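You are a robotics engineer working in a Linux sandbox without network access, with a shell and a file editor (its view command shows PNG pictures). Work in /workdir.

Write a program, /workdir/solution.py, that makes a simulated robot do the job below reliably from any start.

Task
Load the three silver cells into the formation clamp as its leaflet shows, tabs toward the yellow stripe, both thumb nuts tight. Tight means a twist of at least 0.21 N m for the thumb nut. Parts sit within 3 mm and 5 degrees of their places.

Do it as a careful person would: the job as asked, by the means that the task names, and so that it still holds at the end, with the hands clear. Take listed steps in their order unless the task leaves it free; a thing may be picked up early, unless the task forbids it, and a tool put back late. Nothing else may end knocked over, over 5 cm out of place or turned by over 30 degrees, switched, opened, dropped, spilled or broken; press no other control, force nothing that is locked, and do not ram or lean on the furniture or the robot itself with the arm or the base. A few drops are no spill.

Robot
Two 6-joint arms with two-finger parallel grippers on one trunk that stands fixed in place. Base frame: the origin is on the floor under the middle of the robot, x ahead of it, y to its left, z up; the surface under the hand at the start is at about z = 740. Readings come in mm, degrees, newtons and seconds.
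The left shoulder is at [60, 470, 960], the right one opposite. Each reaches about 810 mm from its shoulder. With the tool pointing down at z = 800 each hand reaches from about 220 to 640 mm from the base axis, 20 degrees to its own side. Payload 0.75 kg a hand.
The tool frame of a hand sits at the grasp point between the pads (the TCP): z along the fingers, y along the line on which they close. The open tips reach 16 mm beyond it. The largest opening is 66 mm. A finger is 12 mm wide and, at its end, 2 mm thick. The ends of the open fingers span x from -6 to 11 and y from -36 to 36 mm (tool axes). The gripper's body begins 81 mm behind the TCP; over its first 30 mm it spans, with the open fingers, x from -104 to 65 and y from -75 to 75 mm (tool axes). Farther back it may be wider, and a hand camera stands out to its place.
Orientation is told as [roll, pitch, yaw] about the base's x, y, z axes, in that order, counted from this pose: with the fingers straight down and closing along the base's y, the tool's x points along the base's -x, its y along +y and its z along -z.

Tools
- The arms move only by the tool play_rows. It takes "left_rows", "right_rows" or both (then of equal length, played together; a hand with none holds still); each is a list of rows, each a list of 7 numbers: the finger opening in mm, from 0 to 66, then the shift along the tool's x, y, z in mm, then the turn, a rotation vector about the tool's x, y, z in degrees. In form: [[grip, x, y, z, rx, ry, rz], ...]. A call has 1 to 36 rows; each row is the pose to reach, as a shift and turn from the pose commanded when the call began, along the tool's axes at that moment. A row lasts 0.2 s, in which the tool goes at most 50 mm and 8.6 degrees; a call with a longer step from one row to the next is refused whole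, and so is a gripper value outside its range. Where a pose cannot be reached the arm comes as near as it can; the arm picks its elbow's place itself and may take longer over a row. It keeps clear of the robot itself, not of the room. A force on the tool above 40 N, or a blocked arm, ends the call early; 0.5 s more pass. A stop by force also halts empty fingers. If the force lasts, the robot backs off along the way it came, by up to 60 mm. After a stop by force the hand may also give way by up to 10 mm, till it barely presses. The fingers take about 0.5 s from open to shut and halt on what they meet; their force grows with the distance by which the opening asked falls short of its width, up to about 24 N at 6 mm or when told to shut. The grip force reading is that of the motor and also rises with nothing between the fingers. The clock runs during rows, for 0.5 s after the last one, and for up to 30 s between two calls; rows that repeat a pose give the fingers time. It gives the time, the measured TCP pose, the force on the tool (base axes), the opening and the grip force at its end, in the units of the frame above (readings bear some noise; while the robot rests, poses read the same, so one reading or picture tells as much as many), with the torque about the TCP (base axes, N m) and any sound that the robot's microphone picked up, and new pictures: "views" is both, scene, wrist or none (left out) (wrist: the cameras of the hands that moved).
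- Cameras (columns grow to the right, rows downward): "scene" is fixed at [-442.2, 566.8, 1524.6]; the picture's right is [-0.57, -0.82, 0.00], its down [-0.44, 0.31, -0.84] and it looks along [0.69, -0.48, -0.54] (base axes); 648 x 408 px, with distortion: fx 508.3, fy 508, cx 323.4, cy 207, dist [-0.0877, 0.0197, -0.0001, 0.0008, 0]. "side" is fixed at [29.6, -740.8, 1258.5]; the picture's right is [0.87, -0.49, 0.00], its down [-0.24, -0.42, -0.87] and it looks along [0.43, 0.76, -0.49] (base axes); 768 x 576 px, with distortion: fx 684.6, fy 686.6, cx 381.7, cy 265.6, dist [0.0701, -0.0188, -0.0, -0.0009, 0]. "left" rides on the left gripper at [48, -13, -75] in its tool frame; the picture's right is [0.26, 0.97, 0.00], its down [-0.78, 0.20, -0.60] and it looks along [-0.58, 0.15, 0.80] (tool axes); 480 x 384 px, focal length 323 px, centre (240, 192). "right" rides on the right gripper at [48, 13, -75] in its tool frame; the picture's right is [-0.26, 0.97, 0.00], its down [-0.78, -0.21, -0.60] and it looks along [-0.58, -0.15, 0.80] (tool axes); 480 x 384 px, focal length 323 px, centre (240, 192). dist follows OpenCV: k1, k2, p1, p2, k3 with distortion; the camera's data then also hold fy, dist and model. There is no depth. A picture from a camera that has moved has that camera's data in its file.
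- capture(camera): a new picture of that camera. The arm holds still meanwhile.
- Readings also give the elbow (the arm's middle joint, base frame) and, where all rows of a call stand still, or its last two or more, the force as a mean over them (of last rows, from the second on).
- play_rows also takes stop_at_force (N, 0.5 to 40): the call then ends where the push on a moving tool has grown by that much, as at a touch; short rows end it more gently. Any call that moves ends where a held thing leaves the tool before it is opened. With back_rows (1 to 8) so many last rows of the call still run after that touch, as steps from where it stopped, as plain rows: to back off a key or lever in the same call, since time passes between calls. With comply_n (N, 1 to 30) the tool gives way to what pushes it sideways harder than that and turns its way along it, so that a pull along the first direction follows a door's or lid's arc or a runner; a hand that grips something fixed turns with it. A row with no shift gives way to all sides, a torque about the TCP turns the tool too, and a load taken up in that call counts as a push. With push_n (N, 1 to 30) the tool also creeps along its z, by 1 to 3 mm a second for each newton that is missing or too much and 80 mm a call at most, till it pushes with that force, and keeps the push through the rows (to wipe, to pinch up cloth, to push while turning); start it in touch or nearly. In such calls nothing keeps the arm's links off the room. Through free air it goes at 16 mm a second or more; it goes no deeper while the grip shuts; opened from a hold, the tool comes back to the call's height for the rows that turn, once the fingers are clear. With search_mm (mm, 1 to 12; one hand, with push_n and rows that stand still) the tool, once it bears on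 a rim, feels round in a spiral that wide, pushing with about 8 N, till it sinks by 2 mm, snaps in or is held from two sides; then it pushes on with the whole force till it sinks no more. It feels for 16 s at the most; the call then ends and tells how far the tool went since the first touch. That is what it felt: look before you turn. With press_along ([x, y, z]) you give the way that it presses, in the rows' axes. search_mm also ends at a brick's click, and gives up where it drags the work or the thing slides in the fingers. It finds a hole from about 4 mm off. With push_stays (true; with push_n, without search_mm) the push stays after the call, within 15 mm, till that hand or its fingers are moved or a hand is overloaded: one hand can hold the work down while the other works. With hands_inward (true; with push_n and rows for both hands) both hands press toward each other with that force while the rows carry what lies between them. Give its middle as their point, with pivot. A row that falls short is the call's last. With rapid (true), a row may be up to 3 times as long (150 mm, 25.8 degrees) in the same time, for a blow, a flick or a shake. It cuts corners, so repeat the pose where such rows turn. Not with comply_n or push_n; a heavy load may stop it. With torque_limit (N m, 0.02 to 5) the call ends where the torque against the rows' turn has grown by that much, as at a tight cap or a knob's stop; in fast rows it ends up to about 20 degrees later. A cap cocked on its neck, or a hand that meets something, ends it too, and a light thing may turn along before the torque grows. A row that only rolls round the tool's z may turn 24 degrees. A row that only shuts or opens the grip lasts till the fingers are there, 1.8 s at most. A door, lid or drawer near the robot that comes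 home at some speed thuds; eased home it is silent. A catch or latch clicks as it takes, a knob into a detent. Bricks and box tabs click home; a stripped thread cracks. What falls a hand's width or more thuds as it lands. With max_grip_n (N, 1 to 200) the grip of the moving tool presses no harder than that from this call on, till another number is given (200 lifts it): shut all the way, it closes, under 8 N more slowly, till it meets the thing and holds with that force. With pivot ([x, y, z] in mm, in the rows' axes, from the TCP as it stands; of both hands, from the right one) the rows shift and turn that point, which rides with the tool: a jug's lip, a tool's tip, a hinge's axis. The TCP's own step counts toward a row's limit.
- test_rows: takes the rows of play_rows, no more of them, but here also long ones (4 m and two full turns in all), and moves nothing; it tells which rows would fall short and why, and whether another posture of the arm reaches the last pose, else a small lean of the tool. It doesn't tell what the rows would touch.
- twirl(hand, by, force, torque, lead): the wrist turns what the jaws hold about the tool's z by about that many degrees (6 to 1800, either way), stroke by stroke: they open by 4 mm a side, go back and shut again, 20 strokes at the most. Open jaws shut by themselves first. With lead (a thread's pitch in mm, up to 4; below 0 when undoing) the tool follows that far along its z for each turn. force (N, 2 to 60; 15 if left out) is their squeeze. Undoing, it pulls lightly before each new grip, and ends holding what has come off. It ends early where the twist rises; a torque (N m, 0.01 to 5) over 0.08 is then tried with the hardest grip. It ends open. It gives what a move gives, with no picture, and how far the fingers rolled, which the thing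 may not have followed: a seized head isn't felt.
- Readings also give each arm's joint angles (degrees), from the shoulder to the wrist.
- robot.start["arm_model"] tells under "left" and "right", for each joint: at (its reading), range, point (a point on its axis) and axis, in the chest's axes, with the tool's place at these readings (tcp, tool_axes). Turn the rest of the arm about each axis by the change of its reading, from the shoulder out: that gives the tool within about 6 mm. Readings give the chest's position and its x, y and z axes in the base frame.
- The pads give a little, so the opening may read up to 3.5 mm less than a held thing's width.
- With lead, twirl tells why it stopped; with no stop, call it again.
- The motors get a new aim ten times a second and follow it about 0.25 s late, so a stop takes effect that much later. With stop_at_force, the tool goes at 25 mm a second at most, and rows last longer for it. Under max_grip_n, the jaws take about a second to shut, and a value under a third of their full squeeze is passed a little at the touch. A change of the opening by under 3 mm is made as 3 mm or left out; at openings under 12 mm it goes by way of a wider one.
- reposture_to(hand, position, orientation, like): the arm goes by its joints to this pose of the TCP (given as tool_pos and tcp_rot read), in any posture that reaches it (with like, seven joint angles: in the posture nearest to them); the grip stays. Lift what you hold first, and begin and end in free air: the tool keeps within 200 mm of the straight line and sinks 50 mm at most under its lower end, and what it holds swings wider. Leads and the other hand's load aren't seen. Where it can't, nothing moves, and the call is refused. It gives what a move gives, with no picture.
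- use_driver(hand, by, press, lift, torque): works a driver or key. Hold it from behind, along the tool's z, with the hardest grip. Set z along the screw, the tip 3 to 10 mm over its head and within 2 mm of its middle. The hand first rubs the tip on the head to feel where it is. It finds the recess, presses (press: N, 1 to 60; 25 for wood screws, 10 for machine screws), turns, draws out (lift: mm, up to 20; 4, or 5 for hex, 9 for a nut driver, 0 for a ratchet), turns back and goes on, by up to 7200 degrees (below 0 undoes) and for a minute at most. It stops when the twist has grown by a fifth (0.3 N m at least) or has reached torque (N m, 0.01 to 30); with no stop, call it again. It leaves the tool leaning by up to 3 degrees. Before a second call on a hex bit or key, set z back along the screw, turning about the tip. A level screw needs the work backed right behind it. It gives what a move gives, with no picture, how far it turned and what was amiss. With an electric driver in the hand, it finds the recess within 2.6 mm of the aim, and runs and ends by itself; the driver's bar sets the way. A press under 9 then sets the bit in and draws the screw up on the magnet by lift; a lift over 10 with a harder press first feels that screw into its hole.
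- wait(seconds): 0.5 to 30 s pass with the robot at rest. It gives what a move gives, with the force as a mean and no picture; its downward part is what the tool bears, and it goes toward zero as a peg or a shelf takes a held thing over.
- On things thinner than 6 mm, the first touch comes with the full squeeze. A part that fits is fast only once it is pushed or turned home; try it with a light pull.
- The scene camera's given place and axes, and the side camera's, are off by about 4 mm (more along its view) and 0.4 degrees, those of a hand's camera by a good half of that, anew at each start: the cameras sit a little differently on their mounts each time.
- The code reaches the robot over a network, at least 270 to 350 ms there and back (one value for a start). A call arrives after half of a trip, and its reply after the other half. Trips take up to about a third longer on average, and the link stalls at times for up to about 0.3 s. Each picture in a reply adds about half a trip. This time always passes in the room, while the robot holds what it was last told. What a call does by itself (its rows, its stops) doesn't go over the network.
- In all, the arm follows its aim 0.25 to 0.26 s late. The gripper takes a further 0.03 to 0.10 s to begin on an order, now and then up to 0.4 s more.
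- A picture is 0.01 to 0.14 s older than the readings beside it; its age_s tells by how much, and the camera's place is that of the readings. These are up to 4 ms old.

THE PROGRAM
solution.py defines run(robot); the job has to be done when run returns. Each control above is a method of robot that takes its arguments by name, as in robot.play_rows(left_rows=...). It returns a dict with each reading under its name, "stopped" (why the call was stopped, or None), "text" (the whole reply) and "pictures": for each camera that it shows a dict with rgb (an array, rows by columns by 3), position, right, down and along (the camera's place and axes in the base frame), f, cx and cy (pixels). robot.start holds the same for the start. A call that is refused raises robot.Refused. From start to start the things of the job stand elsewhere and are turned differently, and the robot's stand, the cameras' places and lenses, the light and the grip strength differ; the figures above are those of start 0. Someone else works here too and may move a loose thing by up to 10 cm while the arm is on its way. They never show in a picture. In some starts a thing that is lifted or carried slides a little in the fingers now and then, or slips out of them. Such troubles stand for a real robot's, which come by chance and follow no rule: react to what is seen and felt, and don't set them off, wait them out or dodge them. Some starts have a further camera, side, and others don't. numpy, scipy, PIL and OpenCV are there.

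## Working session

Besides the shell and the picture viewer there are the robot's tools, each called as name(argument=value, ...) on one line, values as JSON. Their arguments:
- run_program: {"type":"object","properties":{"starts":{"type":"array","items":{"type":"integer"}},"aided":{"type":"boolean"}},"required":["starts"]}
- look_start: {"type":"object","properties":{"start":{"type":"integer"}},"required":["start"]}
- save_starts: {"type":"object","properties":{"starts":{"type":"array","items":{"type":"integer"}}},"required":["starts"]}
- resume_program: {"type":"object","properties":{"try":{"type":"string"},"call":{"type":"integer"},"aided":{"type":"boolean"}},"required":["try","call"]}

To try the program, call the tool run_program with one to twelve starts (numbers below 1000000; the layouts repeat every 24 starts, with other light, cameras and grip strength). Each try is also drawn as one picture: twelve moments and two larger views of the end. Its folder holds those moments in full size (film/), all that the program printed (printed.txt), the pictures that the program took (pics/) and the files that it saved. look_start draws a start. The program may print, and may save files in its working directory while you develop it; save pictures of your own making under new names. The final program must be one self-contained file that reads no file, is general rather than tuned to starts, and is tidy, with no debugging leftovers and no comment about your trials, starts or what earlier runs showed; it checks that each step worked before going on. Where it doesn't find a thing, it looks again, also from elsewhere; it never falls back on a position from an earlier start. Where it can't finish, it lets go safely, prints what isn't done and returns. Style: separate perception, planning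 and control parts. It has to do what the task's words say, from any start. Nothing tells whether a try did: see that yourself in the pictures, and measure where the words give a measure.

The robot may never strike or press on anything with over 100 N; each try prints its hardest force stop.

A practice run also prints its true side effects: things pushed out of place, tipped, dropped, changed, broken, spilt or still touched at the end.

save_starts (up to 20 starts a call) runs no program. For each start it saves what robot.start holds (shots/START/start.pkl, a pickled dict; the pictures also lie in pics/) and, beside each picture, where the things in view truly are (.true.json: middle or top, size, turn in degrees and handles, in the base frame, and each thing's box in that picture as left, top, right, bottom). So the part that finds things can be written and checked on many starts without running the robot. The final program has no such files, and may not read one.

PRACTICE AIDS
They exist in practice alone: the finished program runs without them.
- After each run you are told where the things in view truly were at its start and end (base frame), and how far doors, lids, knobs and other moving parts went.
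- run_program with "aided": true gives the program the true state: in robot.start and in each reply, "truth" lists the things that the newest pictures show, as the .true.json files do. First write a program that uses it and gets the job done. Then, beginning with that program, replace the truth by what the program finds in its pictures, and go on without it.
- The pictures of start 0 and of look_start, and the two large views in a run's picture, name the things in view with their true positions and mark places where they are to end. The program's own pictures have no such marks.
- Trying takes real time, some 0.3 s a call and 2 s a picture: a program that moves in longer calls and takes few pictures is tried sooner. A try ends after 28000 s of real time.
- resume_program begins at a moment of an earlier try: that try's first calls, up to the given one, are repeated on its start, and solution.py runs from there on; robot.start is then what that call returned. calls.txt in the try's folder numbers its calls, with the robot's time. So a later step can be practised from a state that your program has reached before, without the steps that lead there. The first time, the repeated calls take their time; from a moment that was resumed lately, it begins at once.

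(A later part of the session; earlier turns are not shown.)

```bash
cd /workdir && cat src/c_vision.py src/c_xsearch.py
```

```text
# ======================================================================
# Perception: pictures, edges and pose fits
# ======================================================================

EDGE_TRUST = {None: 0.5, "steel": 0.5}
MODEL_ERROR = 0.3


def ramp(values, zero, one):
    return np.clip((values - zero) / (one - zero), 0, 1)


def widened(mask, radius):
    disc = cv2.getStructuringElement(cv2.MORPH_ELLIPSE, (2 * radius + 1,) * 2)
    return cv2.dilate(mask.astype(np.uint8), disc) > 0


def sample(image, places):
    places = places.astype(np.float32)
    return cv2.remap(image.astype(np.float32, copy=False), places[..., 0], places[..., 1],
                     cv2.INTER_LINEAR, borderMode=cv2.BORDER_REPLICATE)


class View:
    """One picture of a hand camera, with its colours told relative to the kit board's."""

    def __init__(self, picture, camera, board_colour, covered):
        self.rgb = picture["rgb"].astype(np.float32)
        self.focal = picture["f"]
        self.centre = np.array([picture["cx"], picture["cy"]]) - 0.5
        self.camera, self.covered = camera, covered
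        logs = np.log(cv2.GaussianBlur(self.rgb, (0, 0), 0.7) + 6) - np.log(board_colour + 6)
        self.red, self.blue = logs[..., 0] - logs[..., 1], logs[..., 2] - logs[..., 1]
        self.light = logs.max(2)
        self.paints = {}

    def paint(self, name):
        """For each pixel, how well it agrees with a paint: 0 or less for no, 1 or more for yes."""
        if name not in self.paints:
            self.paints[name] = self.match_paint(name).astype(np.float32)
        return self.paints[name]

    def match_paint(self, name):
        red, blue, light = self.red, self.blue, self.light
        lit = ramp(light, -2.0, -1.5)
        if name == "orange":
            return ramp(red, 0.08, 0.36) * ramp(blue + 1.6 * red, -0.25, 0.0)
        if name == "blue":
            return ramp(blue - red, 0.85, 1.15) * lit
        if name == "yellow":
            return ramp(blue, -0.15, -0.6) * ramp(blue + 1.6 * red, 0.0, -0.25)
        if name == "black":
            return np.clip(0.3 - light, 0, 2.5) / 0.9 * ramp(np.hypot(red, blue), 0.5, 0.3) - 0.7
        warmth = cv2.GaussianBlur(red - blue, (0, 0), 0.8)
        if name == "steel":
            return np.clip(0.05 - warmth, 0, 0.2) / 0.09 * ramp(warmth, -0.45, -0.3) * lit - 0.85
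        return ramp(warmth, -0.55, -0.15) * ramp(warmth, 0.5, 0.25) * lit

    def project(self, points):
        local = apply(inverse(self.camera), points)
        return local[..., :2] / np.maximum(local[..., 2:], 1.0) * self.focal + self.centre

    def rays(self, pixels):
        slopes = (pixels - self.centre) / self.focal
        return np.concatenate([slopes, np.ones_like(slopes[..., :1])], -1) @ self.camera[:3, :3].T

    def on_plane(self, pixels, height):
        rays, eye = self.rays(pixels), self.camera[:3, 3]
        return eye + rays * (height - eye[2]) / np.minimum(rays[..., 2:], -0.05)

    def shows(self, pixels, border=3):
        """Which pixels lie in the picture and clear of the fingers."""
        size = np.array(self.covered.shape[::-1])
        index = np.clip(np.round(pixels), 0, size - 1).astype(int)
        inside = ((pixels >= border) & (pixels <= size - 1 - border)).all(-1)
        return inside & ~self.covered[index[..., 1], index[..., 0]]

    def silhouette(self, things):
        """The pixels that the things take up, the kit board aside."""
        mask = np.zeros(self.covered.shape, np.uint8)
        for thing in things:
            for solid in thing.solids:
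                if solid is BOARD:
                    continue
                low, high = (self.project(apply(thing.pose, np.insert(solid.outline, 2, z, 1)))
                             for z in (solid.low, solid.high))
                low, high = (np.clip(16 * ring, -1e5, 1e5).astype(np.int32) for ring in (low, high))
                sides = np.stack([low, high, np.roll(high, 1, 0), np.roll(low, 1, 0)], 1)
                for polygon in [low, high, *sides]:
                    cv2.fillPoly(mask, [polygon], 1, shift=4)
        return mask > 0


def hidden(points, eye, things, owner=None):
    """Which points the things hide from the eye; the owner is the thing they lie on."""
    out = np.zeros(len(points), bool)
    for thing in things:
        into = inverse(thing.pose)
        local, local_eye = apply(into, points), apply(into, eye)
        for solid in thing.solids:
            out |= solid.hides(local_eye, local, -0.7 if thing is owner else 0.7)
    return out


def edge_offsets(view, pixels, normals, paint, reach):
    """Where, along each normal, the paint ends (px); NaN where it doesn't within reach."""
    steps = np.arange(-reach - 4, reach + 4.1, 0.5)
    across = np.c_[-normals[:, 1], normals[:, 0]]
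    lines = pixels[:, None] + steps[:, None] * normals[:, None]
    strips = [lines + side * across[:, None] for side in (-1, 0, 1)]
    colours = np.mean([sample(view.rgb, strip) for strip in strips], 0)
    change = np.zeros(lines.shape[:2])
    change[:, 1:-1] = np.linalg.norm(colours[:, 2:] - colours[:, :-2], axis=2)
    if paint:
        match = np.mean([sample(view.paint(paint), strip) for strip in strips], 0)
        total = np.cumsum(match, 1)
        drop = (total[:, 7:-9] - total[:, 2:-14] - total[:, 13:-3] + total[:, 8:-8]) / 5
    else:
        drop = change[:, 8:-8] / 30
    clear = view.shows(lines, 0)
    clear = clear[:, 8:-8] & clear[:, 3:-13] & clear[:, 13:-3]
    merit = np.minimum(drop, 1) * clear * np.exp(-0.5 * (steps[8:-8] / reach) ** 2)
    best, rows = merit.argmax(1), np.arange(len(pixels))
    found = (drop[rows, best] > 0.35) & clear[rows, best]
    near = np.arange(-3, 4)
    window = change[rows[:, None], best[:, None] + 8 + near]
    peak = best + 8 + near[(window * np.exp(-0.5 * (near / 3.0) ** 2)).argmax(1)]
    around = change[rows[:, None], peak[:, None] + np.arange(-2, 3)]
    weights = np.maximum(around - 0.5 * around.max(1, keepdims=True), 1e-6)
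    offsets = steps[peak] + 0.5 * (weights @ np.arange(-2, 3)) / weights.sum(1)
    return np.where(found, offsets, np.nan)


def match_edges(view, thing, scenery, reach):
    """The thing's visible edge points, their normals in the picture and where each was found."""
    eye, rows = view.camera[:3, 3], []
    for solid in thing.solids:
        if solid.edges == "none":
            continue
        local, tangents, outward = solid.visible_edges(apply(inverse(thing.pose), eye))
        points = apply(thing.pose, local)
        pixels = view.project(points)
        keep = view.shows(pixels) & (apply(inverse(view.camera), points)[:, 2] > 20)
        if keep.any():
            keep[keep] = ~hidden(points[keep], eye, scenery, thing)
        alike = [other for other in scenery if other is not thing and other.solids[0].paint == solid.paint]
        if keep.any() and solid.paint in ("orange", "yellow"):
            keep[keep] = ~hidden(eye + 4 * (points[keep] - eye), eye, alike)
        if not keep.any():
            continue
        local, pixels = local[keep], pixels[keep]
        heading = view.project(apply(thing.pose, local + tangents[keep])) - pixels
        normals = unit(np.c_[heading[:, 1], -heading[:, 0]])
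        away = view.project(apply(thing.pose, local + outward[keep])) - pixels
        normals *= np.sign((normals * away).sum(1))[:, None]
        offsets = edge_offsets(view, pixels, normals, solid.paint, reach)
        weight = np.clip(np.linalg.norm(heading, axis=1), 0.2, 1.0) * EDGE_TRUST.get(solid.paint, 1)
        targets = (normals * pixels).sum(1) + offsets
        thing.expected += len(local)
        rows.append(np.c_[local, normals, targets, weight][np.isfinite(offsets)])
    return np.vstack(rows) if rows else np.zeros((0, 7))


def edge_equations(view, thing, matches):
    """Misfits in px, and their slopes against a nudge of the thing and of the camera."""
    points, normals = apply(thing.pose, matches[:, :3]), matches[:, 3:5]
    local = apply(inverse(view.camera), points)
    slopes = local[:, :2] / local[:, 2:]
    misfit = (normals * (slopes * view.focal + view.centre)).sum(1) - matches[:, 5]
    pull = np.c_[normals, -(normals * slopes).sum(1)] * view.focal / local[:, 2:]
    pull = pull @ view.camera[:3, :3].T
    by_thing = np.c_[pull, np.cross(points - thing.pose[:3, 3], pull)]
    by_camera = -np.c_[pull, np.cross(points - view.camera[:3, 3], pull)]
    return misfit, by_thing, by_camera


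def fit_poses(views, things, scenery, camera_firmness=None, reaches=(8, 4, 2.5)):
    """Moves the things, as far as their firmness allows, onto the edges in the views.

    With a camera_firmness, the camera of the only view moves too. Returns the covariance of
    the camera's pose followed by those of the things.
    """
    def frames():
        return [views[0].camera] + [thing.pose for thing in things]

    priors = frames()
    firmness = [camera_firmness] + [thing.firmness for thing in things]
    for reach in reaches:
        for thing in things:
            thing.expected = 0
        matches = [(view, n, match_edges(view, thing, scenery, reach))
                   for view in views for n, thing in enumerate(things, 1)]
        for tolerance in (reach, 0.6 * reach, 0.4 * reach):
            normal, gradient = np.zeros((6 * len(priors),) * 2), np.zeros(6 * len(priors))
            for n, (frame, firm) in enumerate(zip(frames(), firmness)):
                block = slice(6 * n, 6 * n + 6)
                normal[block, block] = information(1e-4, 1e-4) if firm is None else firm
                gradient[block] = normal[block, block] @ difference(frame, priors[n])
            for thing in things:
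                thing.matched = 0
            for view, n, match in matches:
                misfit, by_thing, by_camera = edge_equations(view, things[n - 1], match)
                blur = np.hypot(1, MODEL_ERROR * np.linalg.norm(by_thing[:, :3], axis=1))
                weight = match[:, 6] / (blur * (1 + (misfit / (tolerance * blur)) ** 2)) ** 2
                slopes, index = np.c_[by_camera, by_thing], np.r_[0:6, 6 * n:6 * n + 6]
                normal[np.ix_(index, index)] += slopes.T @ (slopes * weight[:, None])
                gradient[index] += slopes.T @ (misfit * weight)
                things[n - 1].matched += int((np.abs(misfit) < 1.25 * blur).sum())
            step = -np.linalg.solve(normal, gradient).reshape(-1, 6)
            if camera_firmness is not None:
                views[0].camera = nudged(views[0].camera, step[0])
            for thing, move in zip(things, step[1:]):
                if thing.firmness is not None:
                    thing.pose = nudged(thing.pose, move)
    covariance = np.linalg.inv(normal)
    return [covariance[n:n + 6, n:n + 6] for n in range(0, len(normal), 6)]


def board_colour(picture):
    """The kit board's colour in a picture that shows much of it."""
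    rgb = cv2.blur(picture["rgb"], (5, 5)).reshape(-1, 3).astype(float)
    logs = np.log(rgb + 6)
    tint = np.c_[logs[:, 0] - logs[:, 1], logs[:, 2] - logs[:, 1]]
    chosen = (np.abs(tint - (0.05, -0.1)).max(1) < 0.2) & (rgb[:, 1] > 70)
    for radius in (0.08, 0.05, 0.03, 0.03):
        if not chosen.any():
            return None
        middle = np.median(tint[chosen], 0)
        chosen = (np.linalg.norm(tint - middle, axis=1) < radius) & (rgb[:, 1] > 70)
    return np.median(rgb[chosen], 0) if chosen.mean() > 0.02 else None


def finger_cover(picture, mount, opening, margin=4):
    """The pixels that the fingers take up."""
    cover = np.zeros(picture["rgb"].shape[:2], np.uint8)
    for side in (-1, 1):
        local = apply(inverse(mount), finger_corners(opening, side)[1:])
        pixels = local[..., :2] / np.maximum(local[..., 2:], 2) * picture["f"]
        pixels += (picture["cx"], picture["cy"])
        for pair in zip(pixels, pixels[1:]):
            cv2.fillConvexPoly(cover, cv2.convexHull(np.vstack(pair).astype(np.int32)), 1)
    return widened(cover, margin)


def mount_from_fingers(shots, mount, colour):
    """The camera's place on the hand, from the fingers' outlines in (picture, opening) pairs."""
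    views = [View(picture, mount, colour, np.zeros(picture["rgb"].shape[:2], bool))
             for picture, _ in shots]
    shift = np.zeros(3)
    for reach in (20, 14, 8, 4, 2.5):
        slopes, misfits = [], []
        for view, (_, opening), side in ((v, s, side) for v, s in zip(views, shots) for side in (-1, 1)):
            view.camera = pose(shift) @ mount
            inside = view.project(np.array([0, side * (opening / 2 + 4), -5]))
            for start, end in (FINGER_EDGES + (0, opening / 2, 0)) * (1, side, 1):
                points = start + np.linspace(0.12, 0.88, 14)[:, None] * (end - start)
                pixels = view.project(points)
                normal = unit((pixels[-1] - pixels[0])[::-1] * (1, -1))
                normals = np.tile(normal * np.sign(normal @ (pixels[0] - inside)), (14, 1))
                offsets = edge_offsets(view, pixels, normals, "black", reach)
                rows = np.c_[points, normals, (normals * pixels).sum(1) + offsets]
                misfit, _, by_camera = edge_equations(view, Thing("", np.eye(4)),
                                                      rows[np.isfinite(offsets)])
                slopes.append(by_camera[:, :3])
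                misfits.append(misfit)
        slopes, misfits, step = np.vstack(slopes), np.hstack(misfits), np.zeros(3)
        for tolerance in (reach, 0.5 * reach, 0.3 * reach):
            weighted = slopes.T / (1 + ((misfits + slopes @ step) / tolerance) ** 2) ** 2
            step = -np.linalg.solve(weighted @ slopes + np.eye(3), weighted @ misfits + shift)
        shift += step
    return pose(shift) @ mount


# ======================================================================
# Perception: finding things whose place is not known
# ======================================================================

FLAT = information((12, 12, 0.3), (0.3, 0.3, 20))
ROUGH = information((12, 12, 4), (0.3, 0.3, 20))
ASKEW = information((12, 12, 1.5), (6, 6, 20))


def plan_evidence(views, paint, grid, known):
    """Seen from above, for or against a paint at each grid point: from -1 to 1, 0 if unseen."""
    total, weights = 0, 1e-12
    for view in views:
        pixels = view.project(grid)
        weight = view.shows(pixels) * (sample(view.silhouette(known), pixels) < 0.5)
        weight = weight / np.sum((grid - view.camera[:3, 3]) ** 2, -1)
        total = total + weight * (2 * np.clip(sample(view.paint(paint), pixels), 0, 1) - 1)
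        weights = weights + weight
    return (total / weights).astype(np.float32)


def stencil(solid, yaw, grain):
    """A filter that answers 1 to a solid's outline filled with its paint and ringed by others."""
    reach = int((np.linalg.norm(solid.outline, axis=1).max() + 10) / grain)
    offsets = (np.indices((2 * reach + 1,) * 2).transpose(1, 2, 0) - reach) * grain
    depth = solid.depth_at(offsets @ turn(UP, yaw)[:2, :2])
    inside, ring = depth > 0, (depth < -2) & (depth > -10)
    return ((inside / inside.sum() - ring / ring.sum()) / 2).astype(np.float32)


def best_outline(views, solids, grid, known):
    """The score and flat pose of the best match of some solids' outlines on a grid."""
    grain = grid[1, 0, 0] - grid[0, 0, 0]
    evidence = [plan_evidence(views, solid.paint, grid + solid.high * UP, known) for solid in solids]
    best = (-np.inf, None)
    for yaw in range(0, 360, 5):
        score = np.mean([cv2.filter2D(plan, -1, stencil(solid, yaw, grain), borderType=cv2.BORDER_CONSTANT)
                         for plan, solid in zip(evidence, solids)], 0)
        if score.max() > best[0]:
            best = score.max(), flat_pose(*grid[np.unravel_index(score.argmax(), score.shape)], yaw)
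    return best


def overlap(views, thing, known):
    """How well a part's silhouettes and the patches of its paint there cover each other."""
    common = either = 0
    for view in views:
        shape = view.silhouette([thing])
        clear = widened(shape, 4) & ~view.covered & ~view.silhouette(known)
        painted = widened(view.paint(thing.solids[0].paint) > 0.5, 2)
        painted = ~widened(~painted, 2)
        common += (shape & painted & clear).sum()
        either += ((shape | painted) & clear).sum()
    return common / (either + 30)


def best_fit(views, guesses, known, relief):
    """Of (kind, level pose) guesses, the part that fits the views best, with its score."""
    fitted = []
    for kind, frame in guesses:
        thing = Thing(kind, relief.laid(kind, frame), ROUGH)
        fit_poses(views, [thing], known + [thing], reaches=(12, 6))
        level = thing.pose
        options = [(relief.laid(kind, level), FLAT)]
        tipped = relief.settled(kind, level)
        if gap(tipped, level)[1] > 3:
            options.append((tipped, ASKEW))
        for start, firmness in options:
            thing = Thing(kind, start, firmness)
            thing.firmness = np.linalg.inv(fit_poses(views, [thing], known + [thing], reaches=(6, 4, 2.5))[1])
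            fitted.append(((overlap(views, thing, known) + thing.agreement) / 2, thing))
    return max(fitted, key=lambda pair: pair[0])


def find_flat_part(views, kind, known, relief):
    """A carrier, cell, plate or bar that is not among the known things, or None."""
    grid = Relief.grid(0)[50:290, 110:590]
    score, frame = best_outline(views, SHAPES[kind][:1], grid, known)
    if score < 0.3:
        return None
    score, thing = best_fit(views, [(kind, frame)], known, relief)
    return thing if score > 0.5 else None


def yellow_spots(views, known):
    """Where yellow patches of the size of a spring or nut lie, the most often seen first."""
    spots = []
    for view in views:
        mask = (view.paint("yellow") > 0.5) & ~view.covered & ~widened(view.silhouette(known), 2)
        _, _, stats, middles = cv2.connectedComponentsWithStats(widened(mask, 1).astype(np.uint8))
        points = view.on_plane(middles, 5)
        areas = stats[:, 4] * np.sum((points - view.camera[:3, 3]) ** 2, 1) / view.focal ** 2
        spots += list(points[(areas > 180) & (areas < 1400) & (BOARD.depth_at(points) > -110)
                             & (points[:, 0] < 205)])
    spots, middles = np.reshape(spots, (-1, 3)), []
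    while len(spots):
        near = np.linalg.norm(spots[:, None] - spots, axis=2) < 18
        group = near[near.sum(1).argmax()]
        middles.append(spots[group].mean(0))
        spots = spots[~group]
    return middles


def find_round_part(views, spot, kinds, known, relief):
    """The spring or nut, standing or not, that lies at a spot, with its score."""
    attitudes = {"spring": [(0, 0)] + [(yaw, 90) for yaw in range(0, 180, 45)], "nut": [(0, 0), (0, 180)]}
    guesses = [(kind, flat_pose(*spot, yaw) @ pose(axes=turn(X_AXIS, tilt)) @ pose(-KINDS[kind].middle))
               for kind in kinds for yaw, tilt in attitudes[kind]]
    return best_fit([view for view in views if view.shows(view.project(spot))], guesses, known, relief)


def foreign_heights(views, known):
    """Heights to allow for where no view shows the bare table or something known."""
    grid = Relief.grid(TABLE_LEVEL)
    depth = BOARD.depth_at(grid)
    bare = (depth > -6) | (grid[..., 0] < BOARD.outline[:, 0].min())
    for view in views:
        pixels = view.project(grid)
        seen = view.shows(pixels)
        tint = np.stack([sample(view.red, pixels), sample(view.blue, pixels)], -1)
        rim = seen & (depth < -6) & (depth > -30)
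        if rim.sum() > 500:
            bare |= seen & (np.linalg.norm(tint - np.median(tint[rim], 0), axis=-1) < 0.2)
        bare |= seen & (sample(widened(view.silhouette(known), 3), pixels) > 0.5)
    foreign = widened(~widened(bare, 3), 3).astype(np.uint8)
    inward = cv2.distanceTransform(foreign, cv2.DIST_L2, 5) * Relief.GRAIN
    behind = grid[..., 0] > BOARD.outline[:, 0].max() + 50
    return TABLE_LEVEL + np.minimum(1.5 * inward, np.where(behind, 270, 100))
```

```bash
cd /workdir && cat src/d_calibration.py src/e_scene.py src/f_kinematics.py
```

```text
# ======================================================================
# Perception: where a hand truly is
# ======================================================================


def tool_reading(reply, side):
    spin = Rotation.from_euler("xyz", reply[side + "_tcp_rot"], degrees=True).as_matrix()
    return pose(reply[side + "_tool_pos"], spin @ FINGERS_DOWN)


def camera_reading(picture):
    axes = np.array([picture["right"], picture["down"], picture["along"]], float).T
    return pose(picture["position"], orthonormal(axes))


class Calibration:
    """Kalman filter that takes an arm's readings to the tool's true pose in the kit's frame.

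    The state holds six joint offsets, then nudges of the arm's stand, of the hand on the
    wrist, and a remainder that fades as the hand travels.
    """
    REMAINDER = np.r_[[0.6] * 3, np.radians([0.12] * 3)]
    FADING_LENGTH = 120.0

    def __init__(self, kinematics, mount):
        self.kinematics, self.mount = kinematics, mount
        self.restart(np.eye(4))

    def restart(self, stand):
        """Begins anew from a rough pose of the robot's base in the kit's frame."""
        self.stand, self.state, self.last = stand, np.zeros(24), None
        self.covariance = np.diag(np.r_[
            np.radians([0.7, 0.7, 0.9, 2.5, 2, 3]), [35, 35, 7], np.radians([0.7, 0.7, 4]),
            [1] * 3, np.radians([0.7] * 3), self.REMAINDER] ** 2)

    def travel(self, reading):
        """Lets the remainder fade over the way since the last reading."""
        if self.last is not None:
            shift, degrees = gap(reading, self.last)
            keep = np.r_[np.ones(18), np.full(6, np.exp(-(shift + 2 * degrees) / self.FADING_LENGTH))]
            self.state *= keep
            self.covariance *= np.outer(keep, keep)
            self.covariance[18:, 18:] += np.diag((1 - keep[18:] ** 2) * self.REMAINDER ** 2)
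        self.last = reading

    def base(self, state=None):
        """The robot's base, as this arm has it, in the kit's frame."""
        shoulder = self.kinematics.shoulder
        nudge = (self.state if state is None else state)[6:12]
        return self.stand @ nudged(pose(shoulder), nudge) @ pose(-shoulder)

    def true_tool(self, reading, state=None):
        offsets, _, hand, remainder = (self.state if state is None else state).reshape(4, 6)
        arm = self.kinematics
        joints = arm.joints(reading)
        tool = arm.tool(joints + np.degrees(offsets)) @ inverse(arm.tool(joints)) @ reading
        return nudged(self.base(state) @ tool @ nudged(np.eye(4), hand), remainder)

    def joints_for(self, tools):
        """The joint readings at which the tool is truly at those poses."""
        offsets, _, hand, _ = self.state.reshape(4, 6)
        bare = inverse(self.base()) @ tools @ inverse(nudged(np.eye(4), hand))
        return self.kinematics.joints(bare) - np.degrees(offsets)

    def predict_camera(self, reading):
        """The camera's pose, that pose's covariance, and its slopes against the state."""
        camera = self.true_tool(reading) @ self.mount
        slopes = np.array([difference(self.true_tool(reading, self.state + step) @ self.mount, camera)
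                           for step in 1e-5 * np.eye(24)]).T / 1e-5
        spread = slopes @ self.covariance @ slopes.T + np.linalg.inv(information(0.2, 0.04))
        return camera, spread, slopes

    def correct(self, prediction, camera, covariance):
        """Takes in the camera pose that a picture gave when fitted from that prediction."""
        expected, spread, slopes = prediction
        gain = self.covariance @ slopes.T @ np.linalg.inv(spread)
        self.state += gain @ difference(camera, expected)
        self.covariance -= gain @ (spread - covariance) @ gain.T
        self.covariance = (self.covariance + self.covariance.T) / 2


# ======================================================================
# Perception: what is where
# ======================================================================


class Scene:
    """The kit board, the clamp's base and the parts found so far, in the kit's frame."""
    UNREST = np.linalg.inv(information((0.3, 0.3, 0.05), (0.03, 0.03, 0.2)))
    IN_HAND = information((3, 0.8, 2.5), (1.5, 6, 1.5))

    def __init__(self):
        self.board = Thing("board", np.eye(4))
        self.base = Thing("base", np.eye(4), information((6, 6, 0.1), (0.05, 0.05, 2)))
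        self.parts, self.last_seen, self.colours = [], [], {}
        self.ground = Relief([self.board]).heights

    @property
    def things(self):
        return [self.board, self.base] + self.parts

    def relief(self, *without):
        return Relief([thing for thing in self.things[1:] if thing not in without], self.ground)

    def missing(self, kind):
        return KINDS[kind].count - sum(part.kind == kind for part in self.parts)

    @property
    def incomplete(self):
        return any(self.missing(kind) for kind in KINDS)

    def forget(self, parts):
        self.parts = [part for part in self.parts if part not in parts]
        self.last_seen += [part.pose[:3, 3] * (1, 1, 0) for part in parts]

    def view(self, arm, picture, camera):
        cover = finger_cover(picture, arm.calibration.mount, arm.opening)
        return View(picture, camera, self.colours[arm.side], cover)

    def find_kit(self, arm, picture, colour):
        """Starts an arm's calibration from a picture of the kit; tells if it showed the kit."""
        self.colours[arm.side], calibration = colour, arm.calibration
        view = self.view(arm, picture, arm.reading @ calibration.mount)
        grid = np.insert(np.mgrid[100:900:3, -600:600:3].transpose(1, 2, 0), 2, BOARD_HEIGHT, 2)
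        score, frame = best_outline([view], [BASE, STRIPE], grid.astype(float), [])
        calibration.restart(self.base.pose @ inverse(frame))
        prediction = calibration.predict_camera(arm.reading)
        view.camera, base = prediction[0], Thing("base", self.base.pose)
        covariances = fit_poses([view], [base], [base], np.linalg.inv(prediction[1]), (18, 12, 6, 3))
        if score < 0.25 or base.agreement < 0.6 or base.matched < 150:
            return False
        calibration.correct(prediction, view.camera, 4 * covariances[0])
        self.observe(arm, picture)
        return True

    def follow_held(self, arm, view):
        """Finds how the part in the hand lies in it, and masks it out of the view."""
        part, tool = arm.held, view.camera @ inverse(arm.calibration.mount)
        part.pose = tool @ arm.hold
        lever = np.eye(6)
        lever[:3, 3:] = np.cross(apply(tool, PINCH) - part.pose[:3, 3], np.eye(3))
        lever = np.kron(np.eye(2), tool[:3, :3].T) @ lever
        part.firmness = lever.T @ self.IN_HAND @ lever
        fit_poses([view], [part], self.things, reaches=(14, 7, 3))
        arm.hold = inverse(tool) @ part.pose
        view.covered = view.covered | widened(view.silhouette([part]), 3)

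    def observe(self, arm, picture):
        """Brings the camera, the arm's calibration and the parts in view into agreement."""
        prediction = arm.calibration.predict_camera(arm.reading)
        camera, spread, _ = prediction
        view = self.view(arm, picture, camera)
        if arm.held is not None:
            self.follow_held(arm, view)
        doubt = np.degrees(np.sqrt(np.trace(spread[3:, 3:])))
        reaches = (26, 18, 12, 6, 3) if doubt > 0.8 else (10, 5, 2.5)
        resting = [thing for thing in self.things[1:] if thing is not arm.held]
        before = [part.pose for part in resting]
        trusted = resting
        for last in (False, True):
            covariances = fit_poses([view], [self.board] + trusted, [self.board] + resting,
                                    np.linalg.inv(spread), reaches)
            agreeing = [part for part in trusted if part.agreement > 0.4 or part.matched < 4]
            if last or len(agreeing) == len(trusted):
                break
            trusted, view.camera = agreeing, camera
            for part, frame in zip(resting, before):
                part.pose = frame
        for part, covariance in zip(trusted, covariances[2:]):
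            if part.matched >= 8:
                part.firmness = np.linalg.inv(covariance + self.UNREST)
        for part in resting:
            if part.placed and (part not in trusted or part.matched < 30):
                part.pose = self.base.pose @ inverse(before[0]) @ part.pose
        arm.calibration.correct(prediction, view.camera, covariances[0])
        arm.read(arm.reply)
        return view

    def discover(self, views):
        """Looks in the views for the parts that are not known yet."""
        for kind in KINDS:
            while self.missing(kind) and not KINDS[kind].round:
                part = find_flat_part(views, kind, self.things, self.relief())
                if part is None:
                    break
                self.parts.append(part)
        kinds = [kind for kind in KINDS if KINDS[kind].round and self.missing(kind)]
        spots = yellow_spots(views, self.things)[:8] if kinds else []
        found = [find_round_part(views, spot, kinds, self.things, self.relief()) for spot in spots]
        for score, part in sorted(found, key=lambda pair: -pair[0]):
            apart = all(gap(part.pose, other.pose)[0] > 17 for other in self.parts)
            if score > 0.5 and apart and self.missing(part.kind):
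                self.parts.append(part)


# ======================================================================
# Planning: the arms' kinematics
# ======================================================================

MOVING_JOINTS = [0, 1, 3, 4, 5, 6]


class Kinematics:
    """Forward and inverse kinematics of one arm with a spherical wrist (angles in degrees)."""

    def __init__(self, start, side):
        model = start["arm_model"][side]
        chest = pose(start["chest position"], orthonormal(np.array(start["chest axes"]).T))
        self.limits = np.array(model["range"])[MOVING_JOINTS]
        self.points = apply(chest, np.array(model["point"])[MOVING_JOINTS])
        self.axes = unit(np.array(model["axis"])[MOVING_JOINTS]) @ chest[:3, :3].T
        self.home = chest @ pose(model["tcp"], orthonormal(np.array(model["tool_axes"]).T))
        self.home, self.axes, self.points = self.chain(-np.array(model["at"])[MOVING_JOINTS])
        self.shoulder, elbow, wrist = self.points[[1, 2, 4]]
        self.hand_length = np.linalg.norm(self.home[:3, 3] - wrist)
        self.links = np.linalg.norm([elbow - self.shoulder, wrist - elbow], axis=1)
        self.outward = unit(np.cross(self.axes[1], UP))
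        self.slopes = [np.arctan2(link @ UP, link @ self.outward)
                       for link in (elbow - self.shoulder, wrist - elbow)]
        roll, bend = self.axes[3], self.axes[4]
        self.wrist_axes = orthonormal(np.array([roll, bend, np.cross(roll, bend)]).T)

    def chain(self, joints):
        """The tool's pose, and each joint's axis and a point on it."""
        moved, axes, points = np.eye(4), [], []
        for axis, point, spin in zip(self.axes, self.points, turn(self.axes, joints)):
            axes.append(moved[:3, :3] @ axis)
            points.append(apply(moved, point))
            moved = moved @ pose(point - spin @ point, spin)
        return moved @ self.home, np.array(axes), np.array(points)

    def tool(self, joints):
        return self.chain(joints)[0]

    def jacobian(self, joints, offset):
        """Nudge of a frame that rides at that offset from the TCP, for a degree of each joint."""
        tool, axes, points = self.chain(joints)
        return np.radians(np.vstack([np.cross(axes, apply(tool, offset) - points).T, axes.T]))

    def wrist(self, tool):
        return tool[..., :3, 3] - self.hand_length * tool[..., :3, 2]

    def slack(self, joints):
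        """How much farther the arm could stretch from these joint angles."""
        bend = np.maximum(np.radians(joints[..., 2]) + self.slopes[0] - self.slopes[1], 0)
        return self.links.sum() * (1 - np.cos(bend / 2))

    def joints(self, tool):
        """Joint angles for poses, elbow up; as stretched as can be where they are too far."""
        wrist = self.wrist(tool) - self.shoulder
        upper, fore = self.links
        span = np.clip(np.linalg.norm(wrist, axis=-1), 1.0, upper + fore - 1e-3)
        heading = np.arctan2(np.cross(self.outward, wrist) @ self.axes[0], wrist @ self.outward)
        rise = np.arctan2(wrist[..., 2], np.hypot(wrist[..., 0], wrist[..., 1]))
        lift = np.arccos(np.clip((upper ** 2 + span ** 2 - fore ** 2) / (2 * upper * span), -1, 1))
        dip = np.arccos(np.clip((fore ** 2 + span ** 2 - upper ** 2) / (2 * fore * span), -1, 1))
        shoulder, forearm = self.slopes[0] - rise - lift, self.slopes[1] - rise + dip
        undone = (rotation(-forearm[..., None] * self.axes[1])
                  @ rotation(-heading[..., None] * self.axes[0]))
        rest = self.wrist_axes.T @ undone @ tool[..., :3, :3] @ self.home[:3, :3].T @ self.wrist_axes
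        sense = np.sign(self.axes[5] @ self.axes[3])
        return np.degrees(np.stack([
            heading, shoulder, forearm - shoulder, np.arctan2(rest[..., 1, 0], -rest[..., 2, 0]),
            np.arccos(np.clip(rest[..., 0, 0], -1, 1)),
            sense * np.arctan2(rest[..., 0, 1], rest[..., 0, 2])], -1))
```

```bash
cd /workdir && cat src/g_planner.py; cat dev/devlog.py dev/exp7.py dev/edit.py dev/ov.py
```

```text
# ======================================================================
# Planning: paths and viewpoints
# ======================================================================

LEAST_SLACK = 7.0
LEAST_ROOM = (8, 2.5, 8, 8, 8, 12)


def hand_skin(opening):
    """Points on the hand, in tool axes."""
    out = [BODY_SKIN]
    for side in (-1, 1):
        corners = finger_corners(opening, side)
        for upper, lower in zip(corners, corners[1:]):
            for share in np.linspace(0, 1, 1 + int((lower[0, 2] - upper[0, 2]) / 5), endpoint=False):
                ring = (lower + share * (upper - lower))[[0, 1, 3, 2]]
                out += [ring, (ring + np.roll(ring, 1, 0)) / 2]
    return np.vstack(out)


BODY_SKIN = surface_points([Prism(rectangle(x0, x1, y0, y1), z0, z1)
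                            for (x0, y0, z0), (x1, y1, z1) in HAND_BOXES], 11.0)


def hand_pose(position, yaw, lean=0.0):
    """The tool pointing down, its camera on the -x side at yaw 0, leaning about its closing axis."""
    return pose(position, turn(UP, yaw) @ turn(Y_AXIS, lean) @ FINGERS_DOWN)


def within_reach(arm, tool):
    """The pose, drawn toward the arm's shoulder as far as it must be."""
    toward = unit((apply(arm.calibration.base(), arm.kinematics.shoulder) - tool[:3, 3]) * (1, 1, 0))
    choices = pose(np.arange(0, 400, 2)[:, None] * toward) @ tool
    return choices[np.argmax(arm.kinematics.slack(arm.calibration.joints_for(choices)) > LEAST_SLACK - 2)]


def sweep(arm, start, goal):
    """Poses from one to another: the wrist goes straight, and the hand turns the way its joints allow."""
    spin = Rotation.from_matrix(goal[:3, :3] @ start[:3, :3].T).as_quat()
    yaw = (np.degrees(2 * np.arctan2(spin[2], spin[3])) + 180) % 360 - 180
    tilt = rotation_vector(turn(UP, -yaw) @ goal[:3, :3] @ start[:3, :3].T)
    shares = np.linspace(0, 1, 25)
    wrists = np.linspace(arm.kinematics.wrist(start), arm.kinematics.wrist(goal), len(shares))
    ways = []
    for way in (yaw, yaw - np.copysign(360, yaw)):
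        axes = turn(UP, way * shares) @ rotation(tilt * shares[:, None]) @ start[:3, :3]
        ways.append(pose(wrists + arm.kinematics.hand_length * axes[:, :, 2], axes))
    return min(ways, key=lambda way: np.abs(np.diff(arm.calibration.joints_for(way), axis=0)).sum())


def path(arm, goal, relief):
    """Joint angles that take the hand, and what it holds, up, over everything, and down to a pose."""
    start, skin = arm.tool, hand_skin(arm.grip if arm.held is None else arm.opening)
    if arm.held is not None:
        skin = np.vstack([skin, apply(arm.hold, SKINS[arm.held.kind][::5])])
    across = sweep(arm, start, goal)
    points = [apply(tool, skin) for tool in across]
    needed = [tool[2, 3] + (relief.under(spots, 14) + 16 - spots[:, 2]).max()
              for tool, spots in zip(across, points)]
    across[:, 2, 3] = np.maximum(across[:, 2, 3], max(needed))
    tools = [*np.linspace(start, across[0], 6)[1:], *across[1:-1], *np.linspace(across[-1], goal, 6)]
    joints = arm.calibration.joints_for(np.array([within_reach(arm, tool) for tool in tools]))
    return np.clip(joints, *(arm.kinematics.limits + (1, -1)).T)


def strain(arm, tools, rise, care=1.0):
    """How awkward poses are for an arm that also has to rise from them; infinite where it can't."""
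    cost, (low, high) = 0, arm.kinematics.limits.T
    for height in (0, rise):
        joints = arm.calibration.joints_for(raised(tools, height))
        slack, room = arm.kinematics.slack(joints), np.minimum(joints - low, high - joints)
        possible = (slack > LEAST_SLACK) & (room > LEAST_ROOM).all(-1) & (joints[..., 4] > 15)
        cost = np.maximum(cost, np.where(possible, (np.maximum(40 - slack, 0) / 16) ** 2, np.inf))
    lean = np.degrees(np.arccos(np.clip(-tools[..., 2, 2], -1, 1)))
    gaze = np.degrees(np.arccos(np.clip(-tools[..., 2, :3] @ arm.calibration.mount[:3, 2], -1, 1)))
    return np.where(lean < 56, care * (cost + (lean / 22) ** 2 + (np.maximum(gaze - 38, 0) / 14) ** 2), np.inf)


def crowding(tools, opening, relief):
    """How close the hand comes to things in each of some poses; infinite where it meets one."""
    skin, costs = hand_skin(opening), [np.zeros(0)]
    margin = np.clip(0.2 * (PINCH[2] - skin[:, 2]) - 4, -4, 5)
    for first in range(0, len(tools), 500):
        some = tools[first:first + 500]
        points = skin @ some[:, :3, :3].transpose(0, 2, 1) + some[:, None, :3, 3]
        meets, grazes = ((points[..., 2] - margin < relief.under(points, radius)) for radius in (2, 6))
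        costs.append(np.where(meets.any(1), np.inf, grazes.any(1) + 3.0 * grazes[:, margin > 4].any(1)))
    return np.concatenate(costs)


def viewpoints(arms, point, relief, distance=170):
    """(arm, pose) pairs that show a point, the easiest first and each from another side."""
    found = []
    for arm in arms:
        for yaw in range(0, 360, 45):
            tools = np.array([hand_pose(point, yaw, lean) for lean in range(-10, 41, 10)])
            tools = tools @ pose(-apply(arm.calibration.mount, (0, -0.15 * distance, distance)))
            costs = strain(arm, tools, 30) + crowding(raised(tools, -20), FULL_OPENING, relief)
            found.append((costs.min(), arm, tools[costs.argmin()]))
    return [(arm, tool) for cost, arm, tool in sorted(found, key=lambda row: row[0]) if cost < np.inf]


# ======================================================================
# Planning: grasps, and relays where one grasp won't do
# ======================================================================

FINGER_GAP = 7.0
RELAY_COST = 5.0


@dataclass(frozen=True, eq=False)
class Grasp:
    """An arm with a grip, and the tool's pose in the part's frame."""
    arm: object
    grip: Grip
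    tool: np.ndarray


@dataclass
class Move:
    """One hand takes a part to its place or to a relay.

    The hand comes down in the pose approach, in the frame that the part has as source.
    """
    cost: float
    part: Thing
    grasp: Grasp
    source: np.ndarray
    approach: np.ndarray
    opening: float
    destination: np.ndarray
    final: bool


def grasps(arms, kind):
    spec = KINDS[kind]
    leans = range(-104, 105, 8) if kind == "spring" else range(-44, 45, 4)
    return [Grasp(arm, grip, raised(hand_pose(grip.point, grip.yaw + side, lean) @ pose(spec.depth * UP - PINCH),
                                    0 if spec.round else 3 * abs(np.sin(np.radians(lean)))))
            for arm in arms for grip in spec.grips for side in ((0,) if spec.round else (0, 180))
            for lean in leans]


def skews(kind):
    """(yaw, roll, pitch) by which the hand may be off a grasp, since the part gives way.

    Closing the fingers undoes yaw and roll; a round part undoes pitch when it is set down.
    """
    if KINDS[kind].round:
        return [(yaw, 0, pitch) for yaw in (0, -15, 15, -30, 30) for pitch in (0, -12, 12, -24, 24)
                if kind == "spring" and abs(pitch) < 20 or kind == "nut" and not yaw]
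    return [(yaw, roll, 0) for yaw in (0, -8, 8, -16, 16, -24, 24) for roll in (0, -4, 4)]


def skewing(tools, yaw, roll, pitch):
    """The motions that turn hands about their finger tips by a skew."""
    closing, tips = tools[:, :3, 1], tools[:, :3, :3] @ PINCH + tools[:, :3, 3]
    axes = turn(UP, yaw) @ turn(np.cross(UP, closing), roll) @ turn(closing, pitch)
    return pose(tips, axes) @ pose(-tips)


def symmetries(kind):
    """The turns that leave a part looking the same."""
    yaws = np.arange(0, 360, 15 if KINDS[kind].round else 180 if kind == "bar" else 360)
    return pose(axes=turn(UP, yaws))


def pinched(hold, grasp):
    """A part's pose in the tool's frame once the pads have centred it and squared it up."""
    across, point = grasp.tool[:3, 1], apply(hold, grasp.grip.point)
    axes = swing(hold[:3, :3] @ across, Y_AXIS) @ hold[:3, :3]
    return pose(point * (1, 0, 1) - axes @ grasp.grip.point, axes)


def footprint(kind):
    outline = SHAPES[kind][0].outline
    return np.vstack([np.insert(along_outline(outline * size, 8)[0], 2, 0, 1) for size in (1, 0.5)])


def free_spots(kind, relief):
    """Poses in which a part can lie on the kit board, clear of everything else."""
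    spacing, yaws = (35, [0]) if KINDS[kind].round else (14, range(0, 360, 15))
    places = np.mgrid[-165:140:spacing, -295:301:spacing, 0:1].reshape(3, -1).T
    spots = []
    for yaw in yaws:
        points = places[:, None] + footprint(kind) @ turn(UP, yaw).T
        free = relief.under(points, 10).max(1) < 0.5
        borne = (BOARD.depth_at(points) > 3).mean(1) > (0.99 if KINDS[kind].round else 0.8)
        spots.append(pose(places[free & borne], turn(UP, yaw)))
    spots = np.concatenate(spots)
    return spots[np.random.default_rng(0).permutation(len(spots))[:900]]


class Router:
    """Finds the cheapest series of grasps that takes a part to its place.

    Costs are tabled by station (its place, then the free spots) and by grasp, each for the
    best of the part's symmetries.
    """

    def __init__(self, arms, scene, part, goal):
        self.part, self.kind, self.goal = part, part.kind, goal
        self.here, self.elsewhere = scene.relief(), scene.relief(part)
        self.arms, self.grasps = arms, grasps(arms, part.kind)
        self.tools = np.array([grasp.tool for grasp in self.grasps])
        self.sides = np.array([arms.index(grasp.arm) for grasp in self.grasps])
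        self.grip_costs = np.array([grasp.grip.cost for grasp in self.grasps])
        self.openings = np.array([grasp.grip.width + 2 * FINGER_GAP for grasp in self.grasps])
        self.turns = symmetries(part.kind)

    def rate(self, tools, relief=None, rise=45, care=1.0, wider=0.0):
        """Costs of hand poses, whose last index is the grasp's; with a relief, of crowding too."""
        costs = np.full(tools.shape[:-2], np.inf)
        for side, arm in enumerate(self.arms):
            chosen = (self.sides == side) & (tools[..., 2, 2] < -0.5)
            costs[chosen] = strain(arm, tools[chosen], rise, care)
        for opening in set(self.openings) if relief else ():
            chosen = (self.openings == opening) & (costs < 40)
            costs[chosen] += crowding(tools[chosen], min(opening + wider, FULL_OPENING), relief)
        return np.where(costs < 40, costs, np.inf)

    def hands(self, frame):
        return (frame @ self.turns)[:, None] @ self.tools

    def picks(self, skew):
        """For each grasp with a skew: its cost, the part's pose as taken, the hand's, its opening."""
        yaw, roll, pitch = skew
        sources = self.part.pose @ self.turns
        if self.kind == "spring":
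            sources = np.concatenate([sources, sources @ pose(KINDS["spring"].height * UP, turn(X_AXIS, 180))])
        tools, wider = sources[:, None] @ self.tools, 0.3 * abs(yaw)
        motions = skewing(tools.reshape(-1, 4, 4), *skew).reshape(tools.shape)
        costs = self.rate(motions @ tools, self.here, wider=wider)
        best, each = costs.argmin(0), np.arange(len(self.grasps))
        costs, motions = costs[best, each], motions[best, each]
        if yaw:
            swung = np.array([apply(motion @ self.part.pose, thinned(SKINS[self.kind], 300)) for motion in motions])
            costs[(self.elsewhere.under(swung, 2) > swung[..., 2] + 5).any(1)] = np.inf
        costs += self.grip_costs + (abs(yaw) / 4 + abs(roll) + abs(pitch) / 8)
        return costs, sources[best], motions @ tools[best, each], self.openings + wider

    def onward(self, spots, finish):
        """For each grasp, the cost of going on by way of relays, and the spots on that way."""
        cost, ways = np.full(len(finish), np.inf), [[]] * len(finish)
        for _ in range(3):
            leaving = spots + np.minimum(finish, cost) + self.grip_costs
            via = spots + leaving.min(1, keepdims=True) + RELAY_COST
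            ways = [[spot] + ([] if finish[grasp] <= cost[grasp] else ways[grasp])
                    for spot, grasp in ((spot, leaving[spot].argmin()) for spot in via.argmin(0))]
            cost = via.min(0)
        return cost, ways

    def move(self, cost, pick, index, destination, final):
        _, sources, tools, openings = pick
        return Move(cost, self.part, self.grasps[index], sources[index], inverse(sources[index]) @ tools[index],
                    min(openings[index], FULL_OPENING), destination, final)

    def first_move(self):
        """The first move of the best way, or None where there is no way."""
        ends = self.rate(self.hands(self.goal), self.elsewhere, POST_TOP + 15 - self.goal[2, 3], care=2)
        finish = np.where([grasp.grip.final for grasp in self.grasps], ends.min(0), np.inf)
        options, best = [], None
        for skew in skews(self.kind):
            options.append(self.picks(skew))
            totals = options[-1][0] + finish
            if not skew[2] and totals.min() < (best.cost if best else np.inf):
                index = totals.argmin()
                best = self.move(totals[index], options[-1], index,
                                 self.goal @ self.turns[ends[:, index].argmin()], True)
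            if best and best.cost < RELAY_COST + 1:
                return best
        places = free_spots(self.kind, self.elsewhere)
        spots = np.array([self.rate(self.hands(place)).min(0) for place in places])
        starts, checked = np.array([option[0] for option in options]), {}
        while len(places):
            cost, ways = self.onward(spots, finish)
            option, index = np.unravel_index((starts + cost).argmin(), starts.shape)
            total = starts[option, index] + cost[index]
            if total >= (best.cost if best else np.inf):
                break
            if all(spot in checked for spot in ways[index]):
                spot = ways[index][0]
                return self.move(total, options[option], index, places[spot] @ self.turns[checked[spot][index]], False)
            for spot in ways[index]:
                costs = self.rate(self.hands(places[spot]), self.elsewhere)
                spots[spot], checked[spot] = costs.min(0), costs.argmin(0)
        return best


import pickle as _pickle, time as _time, traceback as _tb
_OUT=open('log.txt','w',buffering=1)
def dlog(*a):
    print('[%d/%d]'%(len(ROBOT.log)-1,ROBOT.npic),*a,file=_OUT)
def fp(T):
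    return '(%.1f %.1f %.1f y%.1f t%.1f)'%(*T[:3,3],yaw_of(T),tilt_of(T))
def overlay(view,things,k=2):
    im=cv2.resize(np.ascontiguousarray(view.rgb[:,:,::-1].astype(np.uint8)),None,fx=k,fy=k,interpolation=cv2.INTER_CUBIC)
    eye=view.camera[:3,3]
    for t in things:
        for s in t.solids:
            l,_,_=s.visible_edges(apply(inverse(t.pose),eye)); X=apply(t.pose,l)
            if not len(X): continue
            ok=~hidden(X,eye,things,t)&view.shows(view.project(X))&(apply(inverse(view.camera),X)[:,2]>20)
            for p in view.project(X[ok]): cv2.circle(im,(int((p[0]+.5)*k),int((p[1]+.5)*k)),1,(0,0,255),-1)
        e=t.expected; m=match_edges(view,t,things,2.5); t.expected=e
        if len(m):
            r,b,_=edge_equations(view,t,m); ok=np.abs(r)<1.25*np.hypot(1,MODEL_ERROR*np.linalg.norm(b[:,:3],axis=1))
            for p in view.project(apply(t.pose,m[ok,:3])): cv2.circle(im,(int((p[0]+.5)*k),int((p[1]+.5)*k)),1,(0,255,0),-1)
    return im
class _Logged:
    def __init__(s,r): s._r=r; s.start=r.start; s.Refused=r.Refused; s.log=[('start',{},s._pack(r.start))]; s.npic=0
    def _pack(s,d):
        d=dict(d); d['pictures']={c:{**p,'rgb':None} for c,p in d.get('pictures',{}).items() if c in('left','right')}; return d
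    def __getattr__(s,n):
        def call(**kw):
            try: res=getattr(s._r,n)(**kw)
            except s.Refused as e: s.log.append((n,kw,{'refused':str(e)})); raise
            s.log.append((n,kw,s._pack(res))); s.npic+=n=='capture'
            if res.get('stopped'): dlog('STOPPED',n,res['stopped'])
            ex=[l for l in res.get('text','').split('\n') if not l.startswith(('time_s','left_','right_','chest','left joints','right joints')) and n!='capture']
            if ex: dlog('TEXT',n,' | '.join(ex)[:600])
            return res
        return call
if 'Worker' in globals():
    _observe=Scene.observe
    def _obs(self,arm,picture,*a,**k):
        pred=arm.calibration.true_tool(arm.reading); v=_observe(self,arm,picture,*a,**k); d=difference(arm.tool,pred)
        dlog('look',arm.side[0],'(%.0f %.0f %.0f)'%tuple(apply(arm.tool,PINCH)),'corr %.1f %.1f %.1f'%tuple(d[:3]),' '.join('%s %d/%d'%(t.kind[:3],t.matched,t.expected) for t in self.things if t.expected>15),'|',' '.join(t.kind[:3]+fp(t.pose) for t in self.things[1:] if (t is arm.held or t.placed or t is self.base) and t.matched>25))
        if SAVE: cv2.imwrite('ov_%03d.jpg'%ROBOT.npic,overlay(self.view(arm,picture,v.camera),self.things),[cv2.IMWRITE_JPEG_QUALITY,85])
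        return v
    Scene.observe=_obs
    _discover=Scene.discover
    def _disc(self,*a,**k):
        old=list(self.parts); t=_time.process_time(); r=_discover(self,*a,**k)
        dlog('discover %.1fs'%(_time.process_time()-t),' '.join('%s%s %d/%d'%(p.kind,fp(p.pose),p.matched,p.expected) for p in self.parts if p not in old)); return r
    Scene.discover=_disc
    def _wrap(cls,name,fmt):
        f=getattr(cls,name)
        def g(self,*a,**k):
            n=len(ROBOT.log); r=f(self,*a,**k); dlog(name,fmt(self,r,*a,**k),'(%d calls)'%(len(ROBOT.log)-n)); return r
        setattr(cls,name,g)
    def _err(arm,frame,target):
        d=-difference(target,arm.tool@frame); return '%s %s'%(d[:3].round(1).tolist(),np.degrees(d[3:]).round(1).tolist())
    _wrap(Arm,'align',lambda s,r,fr,t,*a,**k:'%s %s'%(r,_err(s,fr,t)))
    _wrap(Arm,'sink',lambda s,r,fr,t,*a,**k:'%s z=%.1f F=%s'%(_err(s,fr,t),(s.tool@fr)[2,3],s.reply[s.side+'_wrist_force']))
    _wrap(Arm,'feel',lambda s,r,fr,t,*a,**k:'%s z=%.1f F=%s'%(_err(s,fr,t),(s.tool@fr)[2,3],s.reply[s.side+'_wrist_force']))
    _wrap(Arm,'glide',lambda s,r,g,*a,**k:_err(s,TIPS,g@TIPS))
    _wrap(Arm,'set_grip',lambda s,r,*a,**k:'%s -> %.1f f=%.1f'%(a,s.opening,s.reply[s.side+'_grip_force']))
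    _wrap(Worker,'plan',lambda s,m,*a,**k:'=== %s %s grip%s lean %.0f skew %.0f cost %.1f final %s %s -> %s'%(m.part.kind,m.grasp.arm.side,m.grasp.grip.point,angle_between(m.grasp.tool[:3,2],-UP),gap(m.approach,m.grasp.tool)[1],m.cost,m.final,fp(m.source),fp(m.destination)))
    _fh=Scene.follow_held
    def _held(self,arm,view):
        h=arm.hold; _fh(self,arm,view); d=difference(arm.hold,h); dlog('  held %d/%d change'%(arm.held.matched,arm.held.expected),d[:3].round(1).tolist(),np.degrees(d[3:]).round(1).tolist(),'open %.1f'%arm.opening)
    Scene.follow_held=_held
    _trim=Arm.trim
    def _tr(self,frame,step,*a,**k):
        b=self.tool@frame; r=_trim(self,frame,step,*a,**k); d=difference(self.tool@frame,b)
        print('[%d] trim'%(len(ROBOT.log)-1),step[:3].round(1).tolist(),np.degrees(step[3:]).round(1).tolist(),'got',d[:3].round(1).tolist(),np.degrees(d[3:]).round(1).tolist(),'at',fp(self.tool@frame),'lead',(self.command-self.joints).round(2).tolist(),self.reply[self.side+'_wrist_force'],file=_FINE); return r
    Arm.trim=_tr
    _FINE=open('fine.txt','w',buffering=1)
    def ckpt(w,tag=''):
        import io
        class P(_pickle.Pickler):
            def persistent_id(s,o):
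                if o is ROBOT: return 'robot'
                if isinstance(o,type) and globals().get(o.__name__) is o and o.__module__==Worker.__module__: return o.__name__
        g=w.scene.ground; w.scene.ground=g.astype(np.float16); b=io.BytesIO(); P(b).dump(w); w.scene.ground=g
        import zlib; n=len(ROBOT.log)-1+OFFSET; open('ck_%04d.bin'%n,'wb').write(zlib.compress(b.getvalue())); dlog('CKPT',n,tag)
    def restore(path):
        import io,zlib
        global OFFSET
        class U(_pickle.Unpickler):
            def persistent_load(s,p): return ROBOT if p=='robot' else globals()[p]
        w=U(io.BytesIO(zlib.decompress(open(path,'rb').read()))).load(); w.scene.ground=w.scene.ground.astype(np.float32); OFFSET=int(path[-8:-4]); globals()['W']=w; return w
    _ds=Worker.do_step
    def _step(self,*a): ckpt(self,a); return _ds(self,*a)
    Worker.do_step=_step
OFFSET=0
SAVE=True
_run=run
def run(robot):
    r=_Logged(robot); globals()['ROBOT']=r
    try: _run(r)
    except Exception: dlog(_tb.format_exc()); raise
    finally:
        if type(robot).__name__!='Replay': _pickle.dump(r.log,open('calls.pkl','wb'))
        print('cpu %.0f'%_time.process_time())
def run(robot):
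    w=Worker(robot); w.survey()
    for step in STEPS[:4]: w.do_step(*step)
def sub(f,a,b):
    f=f if '/' in f else '/workdir/src/'+f
    s=open(f).read(); assert s.count(a)==1,(f,s.count(a),a); open(f,'w').write(s.replace(a,b))
def between(f,a,b,new):
    """replace from the start of a up to (not including) b (None: end of file)"""
    f=f if '/' in f else '/workdir/src/'+f
    s=open(f).read(); assert s.count(a)==1,(f,s.count(a),a); i=s.index(a); j=len(s) if b is None else s.index(b,i+1); open(f,'w').write(s[:i]+new+s[j:])
import sys,glob,cv2; sys.path.insert(0,'/workdir/dev')
from mont import mont
run,cols,k=sys.argv[1],int(sys.argv[2]),float(sys.argv[3]); ims=[]
for n in sys.argv[4:]:
    im=cv2.resize(cv2.imread('%s/ov_%03d.jpg'%(run,int(n))),None,fx=k,fy=k,interpolation=cv2.INTER_AREA); cv2.putText(im,n,(4,18),0,.6,(0,255,255),2); ims.append(im)
mont(ims,cols,'/workdir/pics/m.png')
```

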